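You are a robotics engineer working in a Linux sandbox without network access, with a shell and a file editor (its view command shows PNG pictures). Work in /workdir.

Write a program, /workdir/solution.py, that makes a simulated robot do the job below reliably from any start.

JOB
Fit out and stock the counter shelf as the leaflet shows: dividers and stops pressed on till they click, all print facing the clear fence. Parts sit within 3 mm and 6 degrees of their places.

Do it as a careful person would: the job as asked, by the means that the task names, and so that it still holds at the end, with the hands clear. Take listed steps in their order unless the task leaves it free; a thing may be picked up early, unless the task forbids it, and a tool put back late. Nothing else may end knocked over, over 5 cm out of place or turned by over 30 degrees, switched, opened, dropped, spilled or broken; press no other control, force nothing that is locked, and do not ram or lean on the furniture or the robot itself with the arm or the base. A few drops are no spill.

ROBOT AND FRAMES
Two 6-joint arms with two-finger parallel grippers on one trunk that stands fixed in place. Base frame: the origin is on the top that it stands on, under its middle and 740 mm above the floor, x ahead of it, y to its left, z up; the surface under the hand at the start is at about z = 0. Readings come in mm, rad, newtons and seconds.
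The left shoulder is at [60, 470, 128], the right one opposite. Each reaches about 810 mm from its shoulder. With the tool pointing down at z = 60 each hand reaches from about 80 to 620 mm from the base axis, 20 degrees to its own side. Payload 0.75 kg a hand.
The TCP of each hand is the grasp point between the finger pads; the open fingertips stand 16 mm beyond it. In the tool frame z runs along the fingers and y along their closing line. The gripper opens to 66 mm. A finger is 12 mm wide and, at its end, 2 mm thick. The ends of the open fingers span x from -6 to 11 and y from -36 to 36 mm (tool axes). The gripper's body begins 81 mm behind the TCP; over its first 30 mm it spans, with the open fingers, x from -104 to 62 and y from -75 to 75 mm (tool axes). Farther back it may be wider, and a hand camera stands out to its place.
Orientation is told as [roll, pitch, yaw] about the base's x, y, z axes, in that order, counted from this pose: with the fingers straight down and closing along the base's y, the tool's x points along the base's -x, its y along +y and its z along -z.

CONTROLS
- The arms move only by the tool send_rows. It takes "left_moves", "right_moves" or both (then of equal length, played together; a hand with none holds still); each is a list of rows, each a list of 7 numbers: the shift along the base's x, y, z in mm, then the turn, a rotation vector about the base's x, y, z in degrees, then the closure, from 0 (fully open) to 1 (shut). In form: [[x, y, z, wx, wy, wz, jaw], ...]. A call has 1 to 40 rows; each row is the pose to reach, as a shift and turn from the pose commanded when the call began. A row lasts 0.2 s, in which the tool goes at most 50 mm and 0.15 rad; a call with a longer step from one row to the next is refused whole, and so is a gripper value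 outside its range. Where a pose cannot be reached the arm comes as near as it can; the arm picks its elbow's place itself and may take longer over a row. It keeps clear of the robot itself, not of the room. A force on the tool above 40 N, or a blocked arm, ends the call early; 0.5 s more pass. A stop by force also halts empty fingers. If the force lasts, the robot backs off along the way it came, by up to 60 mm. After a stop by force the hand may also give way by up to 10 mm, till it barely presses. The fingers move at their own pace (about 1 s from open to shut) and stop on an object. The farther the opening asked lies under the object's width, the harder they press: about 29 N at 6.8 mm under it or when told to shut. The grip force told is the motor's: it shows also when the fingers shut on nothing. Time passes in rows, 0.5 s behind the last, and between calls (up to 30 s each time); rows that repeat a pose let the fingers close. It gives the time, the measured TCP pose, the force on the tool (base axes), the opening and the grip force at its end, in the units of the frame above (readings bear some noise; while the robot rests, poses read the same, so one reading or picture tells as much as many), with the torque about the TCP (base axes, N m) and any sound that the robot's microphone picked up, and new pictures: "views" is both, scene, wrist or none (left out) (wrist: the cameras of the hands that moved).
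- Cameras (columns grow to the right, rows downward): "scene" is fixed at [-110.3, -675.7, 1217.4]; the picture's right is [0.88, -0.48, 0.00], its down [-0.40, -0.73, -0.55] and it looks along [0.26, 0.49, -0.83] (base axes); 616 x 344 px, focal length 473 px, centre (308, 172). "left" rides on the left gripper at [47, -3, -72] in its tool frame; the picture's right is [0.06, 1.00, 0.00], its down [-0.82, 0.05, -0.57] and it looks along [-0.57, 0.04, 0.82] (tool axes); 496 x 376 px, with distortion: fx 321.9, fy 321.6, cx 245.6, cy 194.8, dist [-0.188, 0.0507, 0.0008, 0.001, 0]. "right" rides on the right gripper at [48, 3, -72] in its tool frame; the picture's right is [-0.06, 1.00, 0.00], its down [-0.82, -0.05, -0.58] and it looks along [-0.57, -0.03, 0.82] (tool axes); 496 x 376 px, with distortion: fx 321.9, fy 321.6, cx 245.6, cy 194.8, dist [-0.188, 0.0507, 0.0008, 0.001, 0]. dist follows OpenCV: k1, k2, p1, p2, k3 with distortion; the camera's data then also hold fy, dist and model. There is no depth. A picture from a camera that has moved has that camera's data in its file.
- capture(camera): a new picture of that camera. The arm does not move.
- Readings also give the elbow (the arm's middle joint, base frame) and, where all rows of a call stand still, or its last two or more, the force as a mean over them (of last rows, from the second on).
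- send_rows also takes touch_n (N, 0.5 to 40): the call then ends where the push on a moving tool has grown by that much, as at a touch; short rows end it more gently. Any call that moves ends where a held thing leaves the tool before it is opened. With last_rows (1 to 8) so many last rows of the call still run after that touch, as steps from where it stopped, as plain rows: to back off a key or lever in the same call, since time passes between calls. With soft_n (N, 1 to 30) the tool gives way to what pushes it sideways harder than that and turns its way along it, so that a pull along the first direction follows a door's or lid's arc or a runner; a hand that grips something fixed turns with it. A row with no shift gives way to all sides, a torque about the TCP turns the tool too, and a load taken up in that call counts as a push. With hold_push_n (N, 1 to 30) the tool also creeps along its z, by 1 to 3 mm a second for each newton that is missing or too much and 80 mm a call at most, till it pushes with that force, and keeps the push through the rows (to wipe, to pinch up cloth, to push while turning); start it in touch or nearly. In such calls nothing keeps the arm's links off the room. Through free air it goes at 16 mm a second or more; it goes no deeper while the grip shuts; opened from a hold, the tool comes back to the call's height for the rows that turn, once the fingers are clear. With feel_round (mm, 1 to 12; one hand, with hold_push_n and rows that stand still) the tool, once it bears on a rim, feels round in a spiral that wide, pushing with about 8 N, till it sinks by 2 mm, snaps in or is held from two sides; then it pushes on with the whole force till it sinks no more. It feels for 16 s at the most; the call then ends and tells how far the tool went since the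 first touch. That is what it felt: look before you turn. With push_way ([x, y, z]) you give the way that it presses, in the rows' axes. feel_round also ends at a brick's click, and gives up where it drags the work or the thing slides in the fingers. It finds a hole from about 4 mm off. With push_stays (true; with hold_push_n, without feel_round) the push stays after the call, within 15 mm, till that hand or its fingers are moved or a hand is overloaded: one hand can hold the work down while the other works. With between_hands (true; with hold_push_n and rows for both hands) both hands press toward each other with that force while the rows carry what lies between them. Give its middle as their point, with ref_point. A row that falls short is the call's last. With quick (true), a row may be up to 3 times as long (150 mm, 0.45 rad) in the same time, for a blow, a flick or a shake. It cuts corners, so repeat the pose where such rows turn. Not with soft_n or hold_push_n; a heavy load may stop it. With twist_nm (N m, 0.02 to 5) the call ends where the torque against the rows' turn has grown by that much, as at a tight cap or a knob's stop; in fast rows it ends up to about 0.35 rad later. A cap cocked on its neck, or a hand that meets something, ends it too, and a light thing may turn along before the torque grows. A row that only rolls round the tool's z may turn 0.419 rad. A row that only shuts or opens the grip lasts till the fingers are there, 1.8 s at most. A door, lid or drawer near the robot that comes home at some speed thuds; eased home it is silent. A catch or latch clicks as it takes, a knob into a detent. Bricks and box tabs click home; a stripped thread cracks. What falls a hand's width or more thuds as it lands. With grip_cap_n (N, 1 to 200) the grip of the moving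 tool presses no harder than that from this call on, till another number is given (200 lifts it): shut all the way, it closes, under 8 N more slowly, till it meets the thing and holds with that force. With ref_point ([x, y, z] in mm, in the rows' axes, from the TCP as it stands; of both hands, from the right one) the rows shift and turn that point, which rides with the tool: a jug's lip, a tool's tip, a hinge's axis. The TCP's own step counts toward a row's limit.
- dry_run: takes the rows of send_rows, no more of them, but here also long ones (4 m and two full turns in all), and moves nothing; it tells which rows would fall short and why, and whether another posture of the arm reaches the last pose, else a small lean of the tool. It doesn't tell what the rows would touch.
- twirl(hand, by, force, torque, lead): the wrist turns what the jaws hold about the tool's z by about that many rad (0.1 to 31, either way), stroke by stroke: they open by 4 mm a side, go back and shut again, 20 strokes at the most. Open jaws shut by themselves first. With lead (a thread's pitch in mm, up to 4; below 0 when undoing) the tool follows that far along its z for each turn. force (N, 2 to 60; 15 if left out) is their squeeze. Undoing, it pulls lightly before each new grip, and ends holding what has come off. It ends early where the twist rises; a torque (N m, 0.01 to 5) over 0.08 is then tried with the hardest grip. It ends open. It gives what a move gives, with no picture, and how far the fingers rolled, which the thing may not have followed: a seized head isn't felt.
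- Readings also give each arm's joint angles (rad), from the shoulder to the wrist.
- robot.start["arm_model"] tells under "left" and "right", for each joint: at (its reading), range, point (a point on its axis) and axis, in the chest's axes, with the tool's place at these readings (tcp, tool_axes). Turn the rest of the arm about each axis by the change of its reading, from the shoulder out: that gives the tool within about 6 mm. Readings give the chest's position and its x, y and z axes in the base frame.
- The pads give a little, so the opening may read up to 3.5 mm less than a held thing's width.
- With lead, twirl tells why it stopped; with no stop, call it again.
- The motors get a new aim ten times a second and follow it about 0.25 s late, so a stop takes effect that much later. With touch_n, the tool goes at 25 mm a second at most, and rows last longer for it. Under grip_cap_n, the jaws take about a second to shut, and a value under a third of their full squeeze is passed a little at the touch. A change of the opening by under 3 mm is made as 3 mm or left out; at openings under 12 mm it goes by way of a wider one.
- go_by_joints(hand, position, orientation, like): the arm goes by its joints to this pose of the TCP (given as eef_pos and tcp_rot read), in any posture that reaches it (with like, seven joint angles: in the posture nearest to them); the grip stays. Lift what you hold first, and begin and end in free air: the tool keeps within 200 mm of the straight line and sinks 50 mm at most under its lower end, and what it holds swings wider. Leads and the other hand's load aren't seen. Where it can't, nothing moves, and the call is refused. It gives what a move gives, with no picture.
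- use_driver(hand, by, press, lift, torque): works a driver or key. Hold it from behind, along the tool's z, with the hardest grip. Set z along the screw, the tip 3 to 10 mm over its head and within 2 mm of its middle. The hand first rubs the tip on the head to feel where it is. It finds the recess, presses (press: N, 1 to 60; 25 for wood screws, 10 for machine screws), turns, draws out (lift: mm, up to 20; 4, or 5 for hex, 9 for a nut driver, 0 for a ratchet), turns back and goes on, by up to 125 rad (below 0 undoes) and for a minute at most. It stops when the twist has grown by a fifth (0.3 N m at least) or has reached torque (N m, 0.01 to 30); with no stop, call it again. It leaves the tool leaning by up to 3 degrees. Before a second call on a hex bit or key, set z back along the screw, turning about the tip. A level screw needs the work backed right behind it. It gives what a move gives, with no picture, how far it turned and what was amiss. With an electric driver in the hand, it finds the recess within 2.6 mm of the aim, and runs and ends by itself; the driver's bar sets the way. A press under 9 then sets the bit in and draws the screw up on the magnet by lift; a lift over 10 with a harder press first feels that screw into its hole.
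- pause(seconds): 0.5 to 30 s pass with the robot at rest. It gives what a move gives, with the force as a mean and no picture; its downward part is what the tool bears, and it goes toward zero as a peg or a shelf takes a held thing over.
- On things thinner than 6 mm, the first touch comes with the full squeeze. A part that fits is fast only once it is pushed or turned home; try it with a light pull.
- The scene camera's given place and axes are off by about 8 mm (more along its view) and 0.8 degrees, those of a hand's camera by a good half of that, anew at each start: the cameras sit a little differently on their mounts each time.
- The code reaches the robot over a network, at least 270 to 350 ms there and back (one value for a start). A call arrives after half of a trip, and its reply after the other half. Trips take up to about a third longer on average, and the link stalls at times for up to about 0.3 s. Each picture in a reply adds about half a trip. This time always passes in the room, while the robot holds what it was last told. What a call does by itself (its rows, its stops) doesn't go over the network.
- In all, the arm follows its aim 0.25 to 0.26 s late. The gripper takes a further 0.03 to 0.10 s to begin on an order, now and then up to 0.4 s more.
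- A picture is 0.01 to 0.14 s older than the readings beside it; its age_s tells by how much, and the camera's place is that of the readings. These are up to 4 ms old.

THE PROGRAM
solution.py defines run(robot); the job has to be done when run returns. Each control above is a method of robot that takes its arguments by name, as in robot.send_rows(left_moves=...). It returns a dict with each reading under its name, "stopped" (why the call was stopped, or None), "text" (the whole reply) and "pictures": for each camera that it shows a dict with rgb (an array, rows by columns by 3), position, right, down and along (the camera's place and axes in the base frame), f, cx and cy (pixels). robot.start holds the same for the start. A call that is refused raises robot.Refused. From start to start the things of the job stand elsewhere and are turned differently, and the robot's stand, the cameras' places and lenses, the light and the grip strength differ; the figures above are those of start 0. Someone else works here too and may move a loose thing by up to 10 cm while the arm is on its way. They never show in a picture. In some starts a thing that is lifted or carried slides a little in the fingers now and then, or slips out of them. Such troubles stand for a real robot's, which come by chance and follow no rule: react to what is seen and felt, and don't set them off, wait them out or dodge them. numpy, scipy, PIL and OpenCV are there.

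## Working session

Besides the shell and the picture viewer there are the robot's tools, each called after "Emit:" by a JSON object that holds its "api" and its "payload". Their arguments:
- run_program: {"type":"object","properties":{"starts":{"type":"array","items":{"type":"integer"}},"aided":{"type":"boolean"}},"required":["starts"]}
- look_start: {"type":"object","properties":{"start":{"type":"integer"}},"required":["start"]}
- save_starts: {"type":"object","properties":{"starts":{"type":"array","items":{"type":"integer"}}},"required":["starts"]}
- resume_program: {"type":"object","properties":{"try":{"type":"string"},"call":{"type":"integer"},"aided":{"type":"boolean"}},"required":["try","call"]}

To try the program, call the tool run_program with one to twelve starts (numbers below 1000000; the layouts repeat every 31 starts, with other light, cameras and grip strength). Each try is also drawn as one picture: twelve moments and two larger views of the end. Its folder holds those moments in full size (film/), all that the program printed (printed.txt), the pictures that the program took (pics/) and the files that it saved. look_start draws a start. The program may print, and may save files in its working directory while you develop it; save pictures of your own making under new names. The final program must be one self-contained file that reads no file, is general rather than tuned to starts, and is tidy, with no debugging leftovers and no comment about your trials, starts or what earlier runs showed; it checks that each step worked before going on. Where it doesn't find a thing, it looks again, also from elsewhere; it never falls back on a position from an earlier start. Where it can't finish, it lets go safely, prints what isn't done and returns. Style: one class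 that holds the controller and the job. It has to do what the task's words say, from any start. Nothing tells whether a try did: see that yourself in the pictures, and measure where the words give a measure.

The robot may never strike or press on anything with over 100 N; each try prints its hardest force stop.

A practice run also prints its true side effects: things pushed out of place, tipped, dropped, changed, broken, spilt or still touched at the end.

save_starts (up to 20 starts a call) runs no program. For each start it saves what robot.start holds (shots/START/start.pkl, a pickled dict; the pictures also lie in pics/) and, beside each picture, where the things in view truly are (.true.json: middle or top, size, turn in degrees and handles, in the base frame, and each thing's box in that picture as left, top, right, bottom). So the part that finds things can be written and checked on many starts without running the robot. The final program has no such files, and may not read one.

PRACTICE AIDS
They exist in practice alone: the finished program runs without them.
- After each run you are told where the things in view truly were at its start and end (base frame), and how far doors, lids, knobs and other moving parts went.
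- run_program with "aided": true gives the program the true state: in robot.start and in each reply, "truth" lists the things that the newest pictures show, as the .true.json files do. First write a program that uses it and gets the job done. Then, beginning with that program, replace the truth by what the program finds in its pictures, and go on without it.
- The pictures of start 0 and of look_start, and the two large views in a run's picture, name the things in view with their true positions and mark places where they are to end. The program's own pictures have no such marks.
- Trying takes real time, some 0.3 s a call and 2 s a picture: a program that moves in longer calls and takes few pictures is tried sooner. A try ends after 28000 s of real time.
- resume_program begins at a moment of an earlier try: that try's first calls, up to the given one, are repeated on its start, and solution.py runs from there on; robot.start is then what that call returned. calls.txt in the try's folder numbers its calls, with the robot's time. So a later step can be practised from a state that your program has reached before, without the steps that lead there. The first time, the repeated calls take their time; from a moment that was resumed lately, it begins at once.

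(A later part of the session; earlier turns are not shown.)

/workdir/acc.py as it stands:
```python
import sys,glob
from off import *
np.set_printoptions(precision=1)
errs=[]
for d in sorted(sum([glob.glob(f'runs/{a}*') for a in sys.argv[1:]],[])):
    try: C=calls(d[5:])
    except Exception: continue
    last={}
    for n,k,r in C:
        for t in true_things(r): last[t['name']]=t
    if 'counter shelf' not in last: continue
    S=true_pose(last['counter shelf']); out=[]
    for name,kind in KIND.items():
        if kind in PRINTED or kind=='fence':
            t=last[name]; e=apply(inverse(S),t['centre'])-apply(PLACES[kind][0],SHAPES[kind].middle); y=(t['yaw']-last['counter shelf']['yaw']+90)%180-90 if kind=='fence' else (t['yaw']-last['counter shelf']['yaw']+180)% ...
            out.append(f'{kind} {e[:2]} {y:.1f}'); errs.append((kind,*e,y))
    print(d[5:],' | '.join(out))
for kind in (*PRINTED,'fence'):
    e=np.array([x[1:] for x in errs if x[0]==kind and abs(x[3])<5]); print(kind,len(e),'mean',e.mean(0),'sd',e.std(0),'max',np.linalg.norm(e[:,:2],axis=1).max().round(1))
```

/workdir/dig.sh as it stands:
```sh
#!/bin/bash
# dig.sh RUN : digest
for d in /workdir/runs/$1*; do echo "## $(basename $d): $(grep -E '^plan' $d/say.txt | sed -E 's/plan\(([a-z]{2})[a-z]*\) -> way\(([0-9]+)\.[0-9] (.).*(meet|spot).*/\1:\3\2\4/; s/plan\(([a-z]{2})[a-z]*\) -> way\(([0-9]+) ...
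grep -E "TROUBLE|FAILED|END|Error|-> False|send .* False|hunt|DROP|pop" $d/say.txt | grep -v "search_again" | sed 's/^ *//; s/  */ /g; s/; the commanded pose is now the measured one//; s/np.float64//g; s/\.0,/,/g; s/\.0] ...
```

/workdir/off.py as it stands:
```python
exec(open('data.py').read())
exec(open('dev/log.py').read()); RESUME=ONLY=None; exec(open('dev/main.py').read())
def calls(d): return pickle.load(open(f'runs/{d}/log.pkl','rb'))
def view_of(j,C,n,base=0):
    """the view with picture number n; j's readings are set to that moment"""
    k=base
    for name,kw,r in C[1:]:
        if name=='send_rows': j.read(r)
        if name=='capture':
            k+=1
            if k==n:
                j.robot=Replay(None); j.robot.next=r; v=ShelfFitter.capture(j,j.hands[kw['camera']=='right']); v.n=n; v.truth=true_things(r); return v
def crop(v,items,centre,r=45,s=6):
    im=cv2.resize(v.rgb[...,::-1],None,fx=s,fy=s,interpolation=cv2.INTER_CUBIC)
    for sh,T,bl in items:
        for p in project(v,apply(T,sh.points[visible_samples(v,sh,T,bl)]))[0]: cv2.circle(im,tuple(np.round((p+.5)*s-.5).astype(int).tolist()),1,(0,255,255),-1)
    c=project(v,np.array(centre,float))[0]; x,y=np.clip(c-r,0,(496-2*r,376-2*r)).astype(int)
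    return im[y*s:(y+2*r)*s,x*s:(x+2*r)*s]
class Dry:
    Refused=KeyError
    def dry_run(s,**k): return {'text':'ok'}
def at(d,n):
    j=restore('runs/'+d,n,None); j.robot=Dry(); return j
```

Emit:
{"api": "run_program", "payload": {"starts": [159,160,161,162,163,164,165,166,167,168,175,183], "aided": true}}

```text
start 159: the program ran to its end; ended at 1322 s after 658 calls; force stops 0; side effects: none; picture: runs/058_start159/film.png
truly, at the start (base frame, mm): counter shelf middle [260.0, 0.0, 19.0], turned -90.0 degrees; front fence middle [414.0, -216.0, 25.0], turned -90.0 degrees; header board middle [462.0, -216.0, 76.0], turned -90.0 degrees; dish bar pack middle [346.0, -312.0, 34.0], turned 113.0 degrees; freshener pack middle [116.0, -179.0, 45.0], turned 161.0 degrees; rose soap pack middle [304.0, -202.0, 38.0], turned -175.0 degrees; lane divider middle [161.0, 215.0, 28.0], turned -88.0 degrees; lane divider middle [244.0, 253.0, 28.0], turned -92.0 degrees; lane divider middle [242.0, 304.0, 28.0], turned -96.0 degrees; lane divider middle [247.0, 383.0, 28.0], turned -81.0 degrees; back stop middle [470.0, 159.0, 6.0], turned 87.0 degrees; back stop middle [97.0, 264.0, 6.0], turned 84.0 degrees; back stop middle [385.0, 183.0, 6.0], turned -145.0 degrees; panel holder middle [438.0, -216.0, 13.0], turned -90.0 degrees; counter shelf leaflet middle [612.0, 118.0, 133.0], turned -91.0 degrees; figure three tile middle [345.0, 493.0, 35.0], turned -90.0 degrees
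truly, at the end (base frame, mm): counter shelf middle [260.0, 0.0, 19.0], turned -90.0 degrees; front fence middle [196.0, -1.0, 35.0], turned 90.0 degrees; header board middle [326.0, 0.0, 86.0], turned -90.0 degrees; dish bar pack middle [226.0, 78.0, 52.0], turned -90.0 degrees; freshener pack middle [228.0, -10.0, 63.0], turned -89.0 degrees; rose soap pack middle [227.0, -89.0, 56.0], turned -90.0 degrees; lane divider middle [260.0, -44.0, 46.0], turned -90.0 degrees; lane divider middle [260.0, -133.0, 46.0], turned 90.0 degrees; lane divider middle [260.0, 133.0, 46.0], turned 90.0 degrees; lane divider middle [260.0, 24.0, 46.0], turned -90.0 degrees; back stop middle [261.0, -89.0, 39.0], turned -90.0 degrees; back stop middle [261.0, -10.0, 39.0], turned -90.0 degrees; back stop middle [261.0, 79.0, 39.0], turned -90.0 degrees; figure one tile middle [345.0, 541.0, 35.0], turned -90.0 degrees; figure three tile middle [345.0, 493.0, 35.0], turned -90.0 degrees; figure four tile middle [275.0, 517.0, 35.0], turned -90.0 degrees
The shelf is fitted out and stocked.

start 160: the program ran to its end; ended at 1314 s after 731 calls; force stops 0; side effects: none; picture: runs/058_start160/film.png
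truly, at the start (base frame, mm): counter shelf middle [217.0, -178.0, 19.0], turned -144.0 degrees; front fence middle [427.0, -311.0, 25.0], turned -92.0 degrees; header board middle [475.0, -313.0, 76.0], turned -92.0 degrees; dish bar pack middle [341.0, -405.0, 34.0], turned 71.0 degrees; freshener pack middle [201.0, -405.0, 45.0], turned 14.0 degrees; rose soap pack middle [337.0, -614.0, 38.0], turned -142.0 degrees; lane divider middle [294.0, 8.0, 28.0], turned -88.0 degrees; lane divider middle [286.0, 48.0, 28.0], turned -96.0 degrees; lane divider middle [283.0, 102.0, 28.0], turned -92.0 degrees; lane divider middle [228.0, 145.0, 28.0], turned -104.0 degrees; back stop middle [426.0, 180.0, 6.0], turned -30.0 degrees; back stop middle [437.0, -95.0, 6.0], turned 40.0 degrees; back stop middle [424.0, 78.0, 6.0], turned -90.0 degrees; figure three tile middle [395.0, 293.0, 35.0], turned -90.0 degrees; figure four tile middle [325.0, 317.0, 35.0], turned -90.0 degrees; figure one tile middle [395.0, 341.0, 35.0], turned -90.0 degrees
truly, at the end (base frame, mm): counter shelf middle [217.0, -178.0, 19.0], turned -144.0 degrees; front fence middle [179.0, -126.0, 35.0], turned 36.0 degrees; header board middle [256.0, -231.0, 86.0], turned -144.0 degrees; dish bar pack middle [261.0, -105.0, 52.0], turned -144.0 degrees; freshener pack middle [190.0, -157.0, 63.0], turned -144.0 degrees; rose soap pack middle [126.0, -202.0, 56.0], turned -144.0 degrees; lane divider middle [110.0, -256.0, 46.0], turned 36.0 degrees; lane divider middle [181.0, -204.0, 46.0], turned 36.0 degrees; lane divider middle [237.0, -164.0, 46.0], turned 36.0 degrees; lane divider middle [324.0, -100.0, 46.0], turned 36.0 degrees; back stop middle [146.0, -231.0, 39.0], turned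 -143.0 degrees; back stop middle [209.0, -184.0, 39.0], turned -143.0 degrees; sign foot middle [305.0, 620.0, 20.0], turned -90.0 degrees; figure four tile middle [325.0, 317.0, 35.0], turned -90.0 degrees; figure holder middle [360.0, 365.0, 8.0], turned -90.0 degrees; top bar middle [485.0, 405.0, 13.0], turned -90.0 degrees
The shelf is fitted out and stocked.

start 161: the program ran to its end; ended at 1464 s after 805 calls; force stops 0; side effects: none; picture: runs/058_start161/film.png
truly, at the start (base frame, mm): counter shelf middle [260.0, -7.0, 19.0], turned -99.0 degrees; front fence middle [455.0, -212.0, 25.0], turned -95.0 degrees; header board middle [503.0, -216.0, 76.0], turned -95.0 degrees; dish bar pack middle [327.0, -414.0, 34.0], turned 95.0 degrees; freshener pack middle [352.0, -230.0, 45.0], turned -136.0 degrees; rose soap pack middle [142.0, -312.0, 38.0], turned 10.0 degrees; lane divider middle [326.0, 195.0, 28.0], turned -90.0 degrees; lane divider middle [239.0, 240.0, 28.0], turned -99.0 degrees; lane divider middle [312.0, 299.0, 28.0], turned -93.0 degrees; lane divider middle [311.0, 352.0, 28.0], turned -92.0 degrees; back stop middle [506.0, 94.0, 6.0], turned -14.0 degrees; back stop middle [198.0, 391.0, 6.0], turned 61.0 degrees; back stop middle [437.0, 85.0, 6.0], turned 156.0 degrees; panel holder middle [479.0, -214.0, 13.0], turned -95.0 degrees; counter shelf leaflet middle [669.0, 182.0, 133.0], turned -91.0 degrees; figure three tile middle [395.0, 493.0, 35.0], turned -90.0 degrees
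truly, at the end (base frame, mm): counter shelf middle [260.0, -7.0, 19.0], turned -99.0 degrees; front fence middle [196.0, 2.0, 35.0], turned -99.0 degrees; header board middle [325.0, -17.0, 86.0], turned -99.0 degrees; dish bar pack middle [241.0, 76.0, 52.0], turned -98.0 degrees; freshener pack middle [226.0, -12.0, 63.0], turned -99.0 degrees; rose soap pack middle [214.0, -90.0, 56.0], turned -98.0 degrees; lane divider middle [239.0, -138.0, 46.0], turned -99.0 degrees; lane divider middle [253.0, -51.0, 46.0], turned 81.0 degrees; lane divider middle [281.0, 124.0, 46.0], turned 81.0 degrees; lane divider middle [264.0, 17.0, 46.0], turned 81.0 degrees; back stop middle [259.0, -17.0, 39.0], turned -99.0 degrees; figure four tile middle [325.0, 517.0, 35.0], turned -90.0 degrees; figure five tile middle [325.0, 565.0, 35.0], turned -90.0 degrees; figure three tile middle [395.0, 493.0, 35.0], turned -90.0 degrees; figure one tile middle [395.0, 541.0, 35.0], turned -90.0 degrees; figure nine tile middle [395.0, 589.0, 35.0], turned -90.0 degrees
Trouble: the green does not sit right.
The shelf is fitted out and stocked.

start 162: the program ran to its end; ended at 1565 s after 850 calls; force stops 0; side effects: none; picture: runs/058_start162/film.png
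truly, at the start (base frame, mm): counter shelf middle [310.0, -100.0, 19.0], turned -90.0 degrees; front fence middle [465.0, -324.0, 25.0], turned -95.0 degrees; header board middle [513.0, -328.0, 76.0], turned -95.0 degrees; dish bar pack middle [375.0, -359.0, 34.0], turned -73.0 degrees; freshener pack middle [178.0, -310.0, 45.0], turned 70.0 degrees; rose soap pack middle [261.0, -442.0, 38.0], turned -105.0 degrees; lane divider middle [368.0, 105.0, 28.0], turned -95.0 degrees; lane divider middle [227.0, 128.0, 28.0], turned -94.0 degrees; lane divider middle [415.0, 224.0, 28.0], turned -123.0 degrees; lane divider middle [152.0, 237.0, 28.0], turned -62.0 degrees; back stop middle [251.0, 352.0, 6.0], turned 130.0 degrees; back stop middle [500.0, 107.0, 6.0], turned -54.0 degrees; back stop middle [468.0, -32.0, 6.0], turned -163.0 degrees; panel holder middle [489.0, -326.0, 13.0], turned -95.0 degrees; figure three tile middle [395.0, 393.0, 35.0], turned -90.0 degrees; counter shelf leaflet middle [659.0, -39.0, 133.0], turned -90.0 degrees
truly, at the end (base frame, mm): counter shelf middle [310.0, -100.0, 19.0], turned -90.0 degrees; front fence middle [246.0, -100.0, 35.0], turned -90.0 degrees; header board middle [376.0, -100.0, 86.0], turned -90.0 degrees; dish bar pack middle [278.0, -21.0, 52.0], turned -90.0 degrees; freshener pack middle [276.0, -109.0, 63.0], turned -89.0 degrees; rose soap pack middle [277.0, -189.0, 56.0], turned -90.0 degrees; lane divider middle [310.0, -233.0, 46.0], turned 90.0 degrees; lane divider middle [310.0, -144.0, 46.0], turned 90.0 degrees; lane divider middle [310.0, 33.0, 46.0], turned 90.0 degrees; lane divider middle [310.0, -76.0, 46.0], turned 90.0 degrees; back stop middle [311.0, -110.0, 39.0],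 turned -89.0 degrees; back stop middle [311.0, -189.0, 39.0], turned -90.0 degrees; rupee tile middle [325.0, 513.0, 35.0], turned -90.0 degrees; figure five tile middle [325.0, 465.0, 35.0], turned -90.0 degrees; figure nine tile middle [395.0, 489.0, 35.0], turned -90.0 degrees; figure seven tile middle [395.0, 537.0, 35.0], turned -90.0 degrees
The shelf is fitted out and stocked.

start 163: the program ran to its end; ended at 1377 s after 833 calls; force stops 0; side effects: none; picture: runs/058_start163/film.png
truly, at the start (base frame, mm): counter shelf middle [260.0, -100.0, 19.0], turned -90.0 degrees; front fence middle [393.0, -268.0, 25.0], turned -99.0 degrees; header board middle [440.0, -276.0, 76.0], turned -99.0 degrees; dish bar pack middle [108.0, -193.0, 34.0], turned 80.0 degrees; freshener pack middle [126.0, -323.0, 45.0], turned -39.0 degrees; rose soap pack middle [277.0, -509.0, 38.0], turned -79.0 degrees; lane divider middle [192.0, 93.0, 28.0], turned -65.0 degrees; lane divider middle [342.0, 143.0, 28.0], turned -71.0 degrees; lane divider middle [265.0, 193.0, 28.0], turned -86.0 degrees; lane divider middle [258.0, 274.0, 28.0], turned -99.0 degrees; back stop middle [104.0, 185.0, 6.0], turned 130.0 degrees; back stop middle [394.0, -71.0, 6.0], turned -160.0 degrees; back stop middle [433.0, 255.0, 6.0], turned -136.0 degrees; panel holder middle [417.0, -272.0, 13.0], turned -99.0 degrees; counter shelf leaflet middle [607.0, 3.0, 133.0], turned -91.0 degrees; figure three tile middle [345.0, 393.0, 35.0], turned -90.0 degrees
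truly, at the end (base frame, mm): counter shelf middle [260.0, -100.0, 19.0], turned -90.0 degrees; front fence middle [196.0, -100.0, 35.0], turned -90.0 degrees; header board middle [328.0, -101.0, 86.0], turned -90.0 degrees; dish bar pack middle [227.0, -22.0, 52.0], turned -90.0 degrees; freshener pack middle [229.0, -108.0, 63.0], turned -90.0 degrees; rose soap pack middle [227.0, -190.0, 56.0], turned -90.0 degrees; lane divider middle [260.0, 33.0, 46.0], turned -90.0 degrees; lane divider middle [260.0, -233.0, 46.0], turned 90.0 degrees; lane divider middle [260.0, -76.0, 46.0], turned 90.0 degrees; lane divider middle [260.0, -144.0, 46.0], turned 90.0 degrees; back stop middle [261.0, -21.0, 39.0], turned -90.0 degrees; figure one tile middle [345.0, 441.0, 35.0], turned -90.0 degrees; figure four tile middle [275.0, 417.0, 35.0], turned -90.0 degrees; figure three tile middle [345.0, 393.0, 35.0], turned -90.0 degrees; figure holder middle [310.0, 465.0, 8.0], turned -90.0 degrees; top bar middle [435.0, 505.0, 13.0], turned -90.0 degrees
Trouble: the way to the stop is blocked.
The shelf is fitted out and stocked.

start 164: the program ran to its end; ended at 1807 s after 1109 calls; force stops 0; side effects: none; picture: runs/058_start164/film.png
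truly, at the start (base frame, mm): counter shelf middle [260.0, -50.0, 19.0], turned -90.0 degrees; front fence middle [385.0, -155.0, 25.0], turned -91.0 degrees; header board middle [433.0, -156.0, 76.0], turned -91.0 degrees; dish bar pack middle [286.0, -335.0, 34.0], turned -78.0 degrees; freshener pack middle [124.0, -354.0, 45.0], turned 154.0 degrees; rose soap pack middle [246.0, -481.0, 38.0], turned -171.0 degrees; lane divider middle [181.0, 135.0, 28.0], turned -91.0 degrees; lane divider middle [347.0, 189.0, 28.0], turned -64.0 degrees; lane divider middle [212.0, 248.0, 28.0], turned -85.0 degrees; lane divider middle [302.0, 338.0, 28.0], turned -120.0 degrees; back stop middle [146.0, -96.0, 6.0], turned -99.0 degrees; back stop middle [402.0, 333.0, 6.0], turned -19.0 degrees; back stop middle [432.0, 261.0, 6.0], turned -38.0 degrees; panel holder middle [409.0, -156.0, 13.0], turned -91.0 degrees; figure three tile middle [345.0, 443.0, 35.0], turned -90.0 degrees; counter shelf leaflet middle [606.0, 154.0, 133.0], turned -90.0 degrees
truly, at the end (base frame, mm): counter shelf middle [260.0, -50.0, 19.0], turned -90.0 degrees; front fence middle [196.0, -50.0, 35.0], turned -90.0 degrees; header board middle [326.0, -50.0, 86.0], turned -90.0 degrees; dish bar pack middle [228.0, 28.0, 52.0], turned -90.0 degrees; freshener pack middle [228.0, -59.0, 63.0], turned -89.0 degrees; rose soap pack middle [228.0, -138.0, 56.0], turned -90.0 degrees; lane divider middle [260.0, -183.0, 46.0], turned -90.0 degrees; lane divider middle [260.0, -94.0, 46.0], turned 90.0 degrees; lane divider middle [260.0, -26.0, 46.0], turned -90.0 degrees; lane divider middle [260.0, 83.0, 46.0], turned 90.0 degrees; back stop middle [261.0, 29.0, 39.0], turned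 -90.0 degrees; back stop middle [261.0, -60.0, 39.0], turned -90.0 degrees; figure nine tile middle [345.0, 539.0, 35.0], turned -90.0 degrees; figure one tile middle [345.0, 491.0, 35.0], turned -90.0 degrees; figure five tile middle [275.0, 515.0, 35.0], turned -90.0 degrees; figure seven tile middle [345.0, 587.0, 35.0], turned -90.0 degrees
Trouble: the divider was not lifted.
Trouble: a divider was not found.
Trouble: the blue is not where it was.
Trouble: the left hand has not got through.
The shelf is fitted out and stocked.

start 165: the program ran to its end; ended at 1270 s after 701 calls; force stops 0; side effects: none; picture: runs/058_start165/film.png
truly, at the start (base frame, mm): counter shelf middle [203.0, -99.0, 19.0], turned 108.0 degrees; front fence middle [472.0, -288.0, 25.0], turned -88.0 degrees; header board middle [520.0, -287.0, 76.0], turned -88.0 degrees; dish bar pack middle [394.0, -102.0, 34.0], turned -99.0 degrees; freshener pack middle [102.0, -312.0, 45.0], turned -3.0 degrees; rose soap pack middle [300.0, -381.0, 38.0], turned 63.0 degrees; lane divider middle [404.0, 22.0, 28.0], turned -63.0 degrees; lane divider middle [218.0, 130.0, 28.0], turned -109.0 degrees; lane divider middle [362.0, 170.0, 28.0], turned -126.0 degrees; lane divider middle [280.0, 266.0, 28.0], turned -98.0 degrees; back stop middle [497.0, 196.0, 6.0], turned 89.0 degrees; back stop middle [485.0, 269.0, 6.0], turned -28.0 degrees; back stop middle [405.0, 256.0, 6.0], turned 170.0 degrees; figure three tile middle [395.0, 393.0, 35.0], turned -90.0 degrees; figure four tile middle [325.0, 417.0, 35.0], turned -90.0 degrees; figure one tile middle [395.0, 441.0, 35.0], turned -90.0 degrees
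truly, at the end (base frame, mm): counter shelf middle [203.0, -99.0, 19.0], turned 108.0 degrees; front fence middle [264.0, -78.0, 35.0], turned -72.0 degrees; header board middle [140.0, -119.0, 86.0], turned 108.0 degrees; dish bar pack middle [259.0, -164.0, 52.0], turned 108.0 degrees; freshener pack middle [231.0, -79.0, 63.0], turned 108.0 degrees; rose soap pack middle [207.0, -5.0, 56.0], turned 108.0 degrees; lane divider middle [211.0, -122.0, 46.0], turned 108.0 degrees; lane divider middle [244.0, -225.0, 46.0], turned -72.0 degrees; lane divider middle [189.0, -57.0, 46.0], turned 108.0 degrees; lane divider middle [162.0, 27.0, 46.0], turned 108.0 degrees; back stop middle [227.0, -174.0, 39.0], turned 109.0 degrees; back stop middle [175.0, -15.0, 39.0], turned -72.0 degrees; back stop middle [199.0, -90.0, 39.0], turned 108.0 degrees; figure five tile middle [325.0, 465.0, 35.0], turned -90.0 degrees; figure one tile middle [395.0, 441.0, 35.0], turned -90.0 degrees; figure four tile middle [325.0, 417.0, 35.0], turned -90.0 degrees
Trouble: the green is not where it was.
The shelf is fitted out and stocked.

start 166: the program ran to its end; ended at 1383 s after 752 calls; force stops 0; side effects: none; picture: runs/058_start166/film.png
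truly, at the start (base frame, mm): counter shelf middle [277.0, -3.0, 19.0], turned 93.0 degrees; front fence middle [408.0, -199.0, 25.0], turned -95.0 degrees; header board middle [455.0, -203.0, 76.0], turned -95.0 degrees; dish bar pack middle [119.0, -82.0, 34.0], turned 102.0 degrees; freshener pack middle [426.0, 82.0, 45.0], turned 91.0 degrees; rose soap pack middle [256.0, -229.0, 38.0], turned -138.0 degrees; lane divider middle [117.0, 79.0, 28.0], turned -73.0 degrees; lane divider middle [154.0, 186.0, 28.0], turned -102.0 degrees; lane divider middle [269.0, 253.0, 28.0], turned -116.0 degrees; lane divider middle [261.0, 326.0, 28.0], turned -85.0 degrees; back stop middle [409.0, 412.0, 6.0], turned -173.0 degrees; back stop middle [395.0, 300.0, 6.0], turned -132.0 degrees; back stop middle [262.0, 417.0, 6.0], turned 135.0 degrees; panel holder middle [432.0, -201.0, 13.0], turned -95.0 degrees; figure three tile middle [345.0, 493.0, 35.0], turned -90.0 degrees; figure four tile middle [275.0, 517.0, 35.0], turned -90.0 degrees
truly, at the end (base frame, mm): counter shelf middle [277.0, -3.0, 19.0], turned 93.0 degrees; front fence middle [341.0, 0.0, 35.0], turned -87.0 degrees; header board middle [211.0, -7.0, 86.0], turned 93.0 degrees; dish bar pack middle [313.0, -79.0, 52.0], turned 93.0 degrees; freshener pack middle [309.0, 9.0, 63.0], turned 93.0 degrees; rose soap pack middle [304.0, 87.0, 56.0], turned 93.0 degrees; lane divider middle [278.0, -27.0, 46.0], turned 93.0 degrees; lane divider middle [275.0, 41.0, 46.0], turned -87.0 degrees; lane divider middle [284.0, -136.0, 46.0], turned -87.0 degrees; lane divider middle [270.0, 130.0, 46.0], turned 93.0 degrees; back stop middle [280.0, -82.0, 39.0], turned 94.0 degrees; back stop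 middle [272.0, 85.0, 39.0], turned 93.0 degrees; back stop middle [276.0, 7.0, 39.0], turned 93.0 degrees; figure one tile middle [345.0, 541.0, 35.0], turned -90.0 degrees; figure three tile middle [345.0, 493.0, 35.0], turned -90.0 degrees; figure four tile middle [275.0, 517.0, 35.0], turned -90.0 degrees
Trouble: the red does not sit right.
The shelf is fitted out and stocked.

start 167: the program ran to its end; ended at 1407 s after 762 calls; force stops 0; side effects: none; picture: runs/058_start167/film.png
truly, at the start (base frame, mm): counter shelf middle [170.0, -20.0, 19.0], turned 98.0 degrees; front fence middle [450.0, -154.0, 25.0], turned -90.0 degrees; header board middle [498.0, -154.0, 76.0], turned -90.0 degrees; dish bar pack middle [335.0, -120.0, 34.0], turned 85.0 degrees; freshener pack middle [438.0, 52.0, 45.0], turned -112.0 degrees; rose soap pack middle [153.0, -250.0, 38.0], turned 37.0 degrees; lane divider middle [387.0, 141.0, 28.0], turned -118.0 degrees; lane divider middle [314.0, 246.0, 28.0], turned -91.0 degrees; lane divider middle [229.0, 192.0, 28.0], turned -89.0 degrees; lane divider middle [173.0, 340.0, 28.0], turned -124.0 degrees; back stop middle [515.0, 44.0, 6.0], turned 107.0 degrees; back stop middle [326.0, 372.0, 6.0], turned -48.0 degrees; back stop middle [485.0, 143.0, 6.0], turned 45.0 degrees; panel holder middle [474.0, -154.0, 13.0], turned -90.0 degrees; figure three tile middle [395.0, 493.0, 35.0], turned -90.0 degrees; figure one tile middle [395.0, 541.0, 35.0], turned -90.0 degrees
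truly, at the end (base frame, mm): counter shelf middle [193.0, -24.0, 19.0], turned 99.0 degrees; front fence middle [257.0, -13.0, 35.0], turned -81.0 degrees; header board middle [128.0, -34.0, 86.0], turned 99.0 degrees; dish bar pack middle [239.0, -96.0, 52.0], turned 99.0 degrees; freshener pack middle [225.0, -10.0, 63.0], turned 99.0 degrees; rose soap pack middle [211.0, 70.0, 56.0], turned 98.0 degrees; lane divider middle [187.0, 20.0, 46.0], turned -81.0 degrees; lane divider middle [173.0, 107.0, 46.0], turned -81.0 degrees; lane divider middle [214.0, -155.0, 46.0], turned 99.0 degrees; lane divider middle [197.0, -48.0, 46.0], turned -81.0 degrees; back stop middle [205.0, -102.0, 39.0], turned 99.0 degrees; back stop middle [179.0, 64.0, 39.0], turned -81.0 degrees; back stop middle [191.0, -14.0, 39.0], turned -81.0 degrees; figure four tile middle [325.0, 517.0, 35.0], turned -90.0 degrees; figure three tile middle [395.0, 493.0, 35.0], turned -90.0 degrees; figure one tile middle [395.0, 541.0, 35.0], turned -90.0 degrees
The shelf is fitted out and stocked.

start 168: the program ran to its end; ended at 1444 s after 804 calls; force stops 0; side effects: none; picture: runs/058_start168/film.png
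truly, at the start (base frame, mm): counter shelf middle [243.0, -14.0, 19.0], turned -23.0 degrees; front fence middle [453.0, -205.0, 25.0], turned -92.0 degrees; header board middle [501.0, -207.0, 76.0], turned -92.0 degrees; dish bar pack middle [326.0, -289.0, 34.0], turned 30.0 degrees; freshener pack middle [207.0, -201.0, 45.0], turned -99.0 degrees; rose soap pack middle [148.0, -340.0, 38.0], turned 40.0 degrees; lane divider middle [370.0, 174.0, 28.0], turned -61.0 degrees; lane divider middle [228.0, 183.0, 28.0], turned -82.0 degrees; lane divider middle [211.0, 278.0, 28.0], turned -92.0 degrees; lane divider middle [254.0, 231.0, 28.0], turned -90.0 degrees; back stop middle [368.0, 248.0, 6.0], turned -115.0 degrees; back stop middle [412.0, 318.0, 6.0], turned 55.0 degrees; back stop middle [500.0, 221.0, 6.0], turned 118.0 degrees; counter shelf leaflet middle [649.0, 81.0, 133.0], turned -89.0 degrees; panel holder middle [477.0, -206.0, 13.0], turned -92.0 degrees; figure three tile middle [395.0, 493.0, 35.0], turned -90.0 degrees
truly, at the end (base frame, mm): counter shelf middle [243.0, -14.0, 19.0], turned -23.0 degrees; front fence middle [219.0, -73.0, 35.0], turned -23.0 degrees; header board middle [269.0, 47.0, 86.0], turned -23.0 degrees; dish bar pack middle [159.0, -14.0, 52.0], turned -23.0 degrees; freshener pack middle [241.0, -48.0, 63.0], turned -23.0 degrees; rose soap pack middle [312.0, -78.0, 56.0], turned -23.0 degrees; lane divider middle [120.0, 37.0, 46.0], turned -23.0 degrees; lane divider middle [284.0, -31.0, 46.0], turned -23.0 degrees; lane divider middle [221.0, -5.0, 46.0], turned 157.0 degrees; lane divider middle [366.0, -65.0, 46.0], turned 157.0 degrees; back stop middle [325.0, -47.0, 39.0], turned -22.0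 degrees; back stop middle [171.0, 17.0, 39.0], turned 158.0 degrees; figure four tile middle [325.0, 517.0, 35.0], turned -90.0 degrees; figure five tile middle [325.0, 565.0, 35.0], turned -90.0 degrees; figure one tile middle [395.0, 541.0, 35.0], turned -90.0 degrees; figure three tile middle [395.0, 493.0, 35.0], turned -90.0 degrees
The shelf is fitted out and stocked.

start 175: the program ran to its end; ended at 1452 s after 790 calls; force stops 0; side effects: none; picture: runs/058_start175/film.png
truly, at the start (base frame, mm): counter shelf middle [232.0, -112.0, 19.0], turned -14.0 degrees; front fence middle [456.0, -316.0, 25.0], turned -96.0 degrees; header board middle [504.0, -320.0, 76.0], turned -96.0 degrees; dish bar pack middle [159.0, -307.0, 34.0], turned 134.0 degrees; freshener pack middle [218.0, -413.0, 45.0], turned -153.0 degrees; rose soap pack middle [318.0, -284.0, 38.0], turned 147.0 degrees; lane divider middle [420.0, 98.0, 28.0], turned -119.0 degrees; lane divider middle [178.0, 155.0, 28.0], turned -84.0 degrees; lane divider middle [316.0, 200.0, 28.0], turned -77.0 degrees; lane divider middle [324.0, 251.0, 28.0], turned -81.0 degrees; back stop middle [217.0, 99.0, 6.0], turned -140.0 degrees; back stop middle [442.0, 214.0, 6.0], turned 134.0 degrees; back stop middle [327.0, 89.0, 6.0], turned -5.0 degrees; counter shelf leaflet middle [622.0, 104.0, 133.0], turned -85.0 degrees; figure three tile middle [395.0, 393.0, 35.0], turned -90.0 degrees; panel holder middle [480.0, -318.0, 13.0], turned -96.0 degrees
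truly, at the end (base frame, mm): counter shelf middle [267.0, -95.0, 19.0], turned -14.0 degrees; front fence middle [251.0, -156.0, 35.0], turned -14.0 degrees; header board middle [283.0, -31.0, 86.0], turned -14.0 degrees; dish bar pack middle [183.0, -107.0, 52.0], turned -14.0 degrees; freshener pack middle [269.0, -128.0, 63.0], turned -14.0 degrees; rose soap pack middle [345.0, -148.0, 56.0], turned -14.0 degrees; lane divider middle [310.0, -106.0, 46.0], turned 166.0 degrees; lane divider middle [138.0, -62.0, 46.0], turned -14.0 degrees; lane divider middle [244.0, -89.0, 46.0], turned -15.0 degrees; lane divider middle [396.0, -127.0, 46.0], turned -14.0 degrees; back stop middle [353.0, -116.0, 39.0], turned -14.0 degrees; figure one tile middle [395.0, 441.0, 35.0], turned -90.0 degrees; figure four tile middle [325.0, 417.0, 35.0], turned -90.0 degrees; figure three tile middle [395.0, 393.0, 35.0], turned -90.0 degrees; figure holder middle [360.0, 465.0, 8.0], turned -90.0 degrees; thumb nut middle [240.0, 455.0, 8.0], turned -90.0 degrees
Trouble: the green does not sit right.
Trouble: the green does not sit right.
The shelf is fitted out and stocked.

start 183: the program ran to its end; ended at 1442 s after 823 calls; force stops 0; side effects: none; picture: runs/058_start183/film.png
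truly, at the start (base frame, mm): counter shelf middle [236.0, -50.0, 19.0], turned -12.0 degrees; front fence middle [454.0, -246.0, 25.0], turned -88.0 degrees; header board middle [502.0, -244.0, 76.0], turned -88.0 degrees; dish bar pack middle [294.0, -414.0, 34.0], turned -110.0 degrees; freshener pack middle [462.0, 31.0, 45.0], turned -51.0 degrees; rose soap pack middle [320.0, -263.0, 38.0], turned 36.0 degrees; lane divider middle [252.0, 106.0, 28.0], turned -65.0 degrees; lane divider middle [283.0, 199.0, 28.0], turned -80.0 degrees; lane divider middle [420.0, 242.0, 28.0], turned -82.0 degrees; lane divider middle [201.0, 301.0, 28.0], turned -76.0 degrees; back stop middle [453.0, 182.0, 6.0], turned 153.0 degrees; back stop middle [396.0, 312.0, 6.0], turned 102.0 degrees; back stop middle [309.0, 326.0, 6.0], turned -99.0 degrees; figure three tile middle [395.0, 443.0, 35.0], turned -90.0 degrees; figure four tile middle [325.0, 467.0, 35.0], turned -90.0 degrees; counter shelf leaflet middle [653.0, 86.0, 133.0], turned -95.0 degrees
truly, at the end (base frame, mm): counter shelf middle [272.0, -39.0, 19.0], turned -12.0 degrees; front fence middle [259.0, -102.0, 35.0], turned 168.0 degrees; header board middle [285.0, 25.0, 86.0], turned -12.0 degrees; dish bar pack middle [188.0, -55.0, 52.0], turned -12.0 degrees; freshener pack middle [276.0, -73.0, 63.0], turned -12.0 degrees; rose soap pack middle [352.0, -89.0, 56.0], turned -13.0 degrees; lane divider middle [315.0, -49.0, 46.0], turned 168.0 degrees; lane divider middle [142.0, -11.0, 46.0], turned -12.0 degrees; lane divider middle [402.0, -67.0, 46.0], turned -12.0 degrees; lane divider middle [248.0, -34.0, 46.0], turned -12.0 degrees; back stop middle [195.0, -22.0, 39.0], turned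 168.0 degrees; back stop middle [282.0, -41.0, 39.0], turned -12.0 degrees; figure five tile middle [325.0, 515.0, 35.0], turned -90.0 degrees; rupee tile middle [325.0, 563.0, 35.0], turned -90.0 degrees; figure four tile middle [325.0, 467.0, 35.0], turned -90.0 degrees; figure nine tile middle [395.0, 539.0, 35.0], turned -90.0 degrees
The shelf is fitted out and stocked.
```

```bash
cd /workdir && python3 acc.py 058 | cut -c1-170; ./dig.sh 058 20 170
```

```text
058_start159 fence [1.  0.1] 0.0 | header [ 0.  -0.8] 0.0 | green [ 0.6 -1.5] 0.0 | blue [-0.   0.5] 1.0 | red [ 0.3 -0.5] 0.0
058_start160 fence [ 0.2 -0.3] 0.0 | header [-0.4 -1. ] 0.0 | green [ 0.1 -0.7] 0.0 | blue [-0.5 -0.4] 0.0 | red [-1.  -1.6] 0.0
058_start161 fence [ 1.1 -0.5] 0.0 | header [-0.3 -1. ] 0.0 | green [-0.4  0.7] 1.0 | blue [ 0.3 -0.3] 0.0 | red [0.5 0.1] 1.0
058_start162 fence [0.  0.1] 0.0 | header [ 0.  -0.8] 0.0 | green [-0.4  0.5] 0.0 | blue [-1.  -1.5] 1.0 | red [ 0.3 -0.5] 0.0
058_start163 fence [0.  0.1] 0.0 | header [1.  1.2] 0.0 | green [ 0.6 -0.5] 0.0 | blue [-2.   1.5] 0.0 | red [ 1.3 -0.5] 0.0
058_start164 fence [0.  0.1] 0.0 | header [ 0.  -0.8] 0.0 | green [0.6 0.5] 0.0 | blue [-1.   0.5] 1.0 | red [-0.7  0.5] 0.0
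058_start165 fence [ 1.1 -0.4] 0.0 | header [ 0.4 -0.7] 0.0 | green [-0.5 -0.7] 0.0 | blue [ 0.4 -0.3] 0.0 | red [-0.5 -0.4] 0.0
058_start166 fence [-0.4  0. ] 0.0 | header [-0.5 -0.7] 0.0 | green [0.8 0.5] 0.0 | blue [ 0.3 -0.1] 0.0 | red [-0.2  0.8] 0.0
058_start167 fence [ 0.9 -0.8] 0.0 | header [ 0.3 -1. ] 0.0 | green [ 0.3 -1.7] 0.0 | blue [-1.2 -1.3] 0.0 | red [1.3 0. ] -1.0
058_start168 fence [1.  0.4] 0.0 | header [ 0.1 -0.5] 0.0 | green [ 1.3 -0.3] 0.0 | blue [1.4 0.4] 0.0 | red [-0.2  0.5] 0.0
058_start175 fence [-0.8  1. ] 0.0 | header [ 0.  -0.8] 0.0 | green [-0.   0.5] 0.0 | blue [-0.1  1. ] 0.0 | red [-0.2 -0.1] 0.0
058_start183 fence [ 0.4 -0.2] 0.0 | header [-0.6 -1.5] 0.0 | green [-0.2 -0.6] 0.0 | blue [1.  0.1] 0.0 | red [-0.1  0.2] -1.0
green 12 mean [ 0.2 -0.3  0.1  0.1] sd [0.5 0.8 0.  0.3] max 1.7
blue 12 mean [-0.2  0.   0.1  0.2] sd [0.9 0.8 0.  0.4] max 2.5
red 12 mean [ 0.1 -0.1  0.6 -0.1] sd [0.7 0.6 0.  0.5] max 1.8
header 12 mean [ 0.  -0.7  0.5  0. ] sd [0.4 0.6 0.  0. ] max 1.6
fence 12 mean [ 0.4 -0.  -0.   0. ] sd [0.6 0.5 0.  0. ] max 1.3
## 058_start159: st:l8H st:l8H st:l12H di:l20H di:l0 di:l0 di:l0 fe:r10 gr:r0 re:r0 bl:r0 he:r0 
END {} 659 155 1322.2 473 MB
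## 058_start160: st:l8H st:l8H st:l10H di:r0 di:r0 di:l8S di:r0 di:l3 fe:r10 gr:r0 bl:r0 re:r0 he:r0 
push_home(right [ 0 -64 18] ) -> False
END {} 732 155 1313.8 472 MB
## 058_start161: st:l8H st:l8H st:l8H di:l20H di:l0 di:l0 di:l0 fe:r10 gr:r0 gr:l0 bl:r0 re:r0 he:r0 
push_home(right [ 0 -64 18] ) -> False
register(view117 green) -> False 0.38/94
push_home(right [-79 -33 18] ) -> False
sits_right(green [-79 -33 18] ) -> False [ 2.7 -0.4 0.2] true [-75.7 -33.3 52. ] yaw 0 tilt 0
TROUBLE the green does not sit right
END {} 806 172 1463.6 475 MB
## 058_start162: st:l8H st:l8H st:r8H di:l8S di:r0 di:l8S di:r0 di:l3 di:l0 fe:r10 gr:r0 bl:r0 re:r0 he:r0 
refit red v48r 0.11/189 [ 3.2 -10.3 -1.7] [ 0.1 -0.1 0.1] alt[0.11, 0.09]FAILED
refit red v69r 0.12/189 [9.1 8.9 0.4] [-0.3 0.3 -4.1] alt[0.12, 0.09]FAILED
refit stop v92l 0.37/85 [-0.2 1.5 0.6] [-0.3 -0.7 -0. ] FAILED
enter(right [ 89 -32 18] 0) -> False
register(view163 red) -> False 0.67/35
sits_right(blue [ 10 -32 18] ) -> False [-1. -2.4 -0.1] true [ 9. -34. 63.] yaw 1 tilt 0
END {} 851 186 1564.7 475 MB
## 058_start163: st:l8H st:r8H st:r8H st:l9H di:l20H di:l2 di:l20H di:l0 fe:r10 bl:r0 re:r0 gr:r30S gr:l0 he:r0 
TROUBLE the way to the stop is blocked
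register(view127 red) -> False 0.83/36
END {} 834 162 1376.9 473 MB
## 058_start164: st:l8H st:l8H st:r9H di:l20H di:l20H di:l20H di:l0 di:l0 fe:r10 gr:r0 re:r0 bl:r54S bl:l0 bl:l0 bl:l8S bl:l0 bl:r0 he:r0 
send left False stopped in row 6 (left hand): the held thing left the tool None [-0.4 0.5 -1.8] #339
TROUBLE the divider was not lifted
register(view83 shelf) -> False 0.88/84
register(view85 shelf) -> False 0.00/0
hunt hunt83.pkl divider [212. 245.7 0. ] 37s [([211, 248, 30], 0, (0.48), 704), ([211, 248, 30], 0, (0.48), 704), ([256, 420, 34], 2, (0.33), 425)] TRUE [([181, 135, 28],
TROUBLE a divider was not found
register(view100 shelf) -> False 0.00/0
hunt hunt99.pkl divider [159.5 279.1 0. ] 39s [([211, 249, 29], 0, (0.72), 660), ([211, 249, 29], 0, (0.72), 660), ([172, 364, 5], 94, (0.29), 542)] TRUE [([211, 250, 28]
refit blue v141r 0.16/85 [-0.4 0.4 0.4] [0.3 0.3 0.3] FAILED
refit blue v141r 0.28/87 [ 0.2 6.6 -1.5] [ 3.6 -0.1 -0.5] FAILED
refit blue v141r 0.29/87 [ 0. 7. -2.2] [ 3.5 -0. -0.1] FAILED
refit blue v142l 0.28/139 [10. 5.3 0.9] [ 0.1 -0.1 8.4] FAILED
TROUBLE the blue is not where it was
hunt hunt143.pkl blue [389.1 120.5 0. ] 15s [([402, 128, 47], 0, (0.72), 558), ([402, 128, 47], 0, (0.72), 558), ([400, 126, 44], 5, (0.31), 501)] TRUE [([402, 129, 45], 
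TROUBLE the left hand has not got through
sits_right(blue [ 10 -32 18] ) -> False [-1.5 2. 0.3] true [ 9. -31. 63.] yaw 0 tilt 0
sits_right(blue [ 10 -32 18] ) -> False [-1.3 2.1 0.1] true [ 9. -31. 63.] yaw 0 tilt 0
END {} 1110 191 1807.0 473 MB
## 058_start165: st:l8H st:l8H st:l8H di:r0 di:l0 di:l8S di:r0 di:l0 fe:r10 gr:r0 gr:r0 re:r0 bl:r0 he:r1 
refit green v106r 0.18/120 [-6.4 -7.6 -1.2] [-0. 0.2 -1. ] FAILED
TROUBLE the green is not where it was
register(view107 shelf) -> False 0.00/0
hunt hunt107.pkl green [384.8 -99.8 0. ] 41s [([357, -194, 33], 0, (0.62), 541), ([357, -194, 33], 0, (0.62), 541), ([357, -194, 33], 0, (0.62), 540)] TRUE [([362, -195, 
END {} 702 159 1269.4 474 MB
## 058_start166: st:l8H st:l8H st:l8H di:l20H di:l0 di:l0 di:l2 fe:r10 bl:l0 re:r3 re:l0 gr:r6 he:r0 
sits_right(red [ 89 -32 18] ) -> False [-0.6 2.9 0.1] true [ 87.5 -30.6 56. ] yaw -1 tilt 0
TROUBLE the red does not sit right
enter(right [-79 -32 18] 0) -> False
END {} 753 164 1383.2 472 MB
## 058_start167: st:l10S st:l12H st:l9H st:l21S st:l9H di:l0 di:l8S di:r0 di:l0 di:l0 fe:r10 gr:r0 re:r1 bl:l5 he:r50H he:l13H 
send left False None None [ 1.6 -5.2 0.3] OOR #69
END {} 763 169 1407.3 475 MB
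## 058_start168: st:l8H st:l8H st:l8H di:l5 di:l5 di:l0 di:l0 fe:r10 gr:r0 bl:r0 re:r0 he:r15H 
push_home(right [ 0 -64 18] ) -> False
enter(right [ 10 -32 18] 0) -> False
push_home(left [ 0 67 18] ) -> False
END {} 805 167 1443.9 475 MB
## 058_start175: st:r16S st:l8H st:l8H st:l8H di:l8S di:r0 di:l0 di:l3 di:l19 fe:r10 gr:r0 gr:r0 bl:r0 re:r0 gr:r0 he:r0 
refit stop v66r 0.35/224 [ 4.5 -0.4 -9.6] [ 1.3 5.8 -0.3] FAILED
sits_right(green [-79 -32 18] ) -> False [ 0.4 -2.6 0.3] true [-78.1 -33.9 52. ] yaw 0 tilt 0
TROUBLE the green does not sit right
sits_right(green [-79 -32 18] ) -> False [ 0.2 -3.6 0.2] true [-78.1 -33.9 52. ] yaw 0 tilt 0
TROUBLE the green does not sit right
END {} 791 175 1451.8 471 MB
## 058_start183: st:l10S st:l8H st:l8H st:l8H di:l8 di:l5 di:l0 di:l0 fe:r16 gr:r0 re:r0 bl:l3 he:r4 
enter(right [89 1 18] 0) -> False
END {} 824 155 1442.1 473 MB
```

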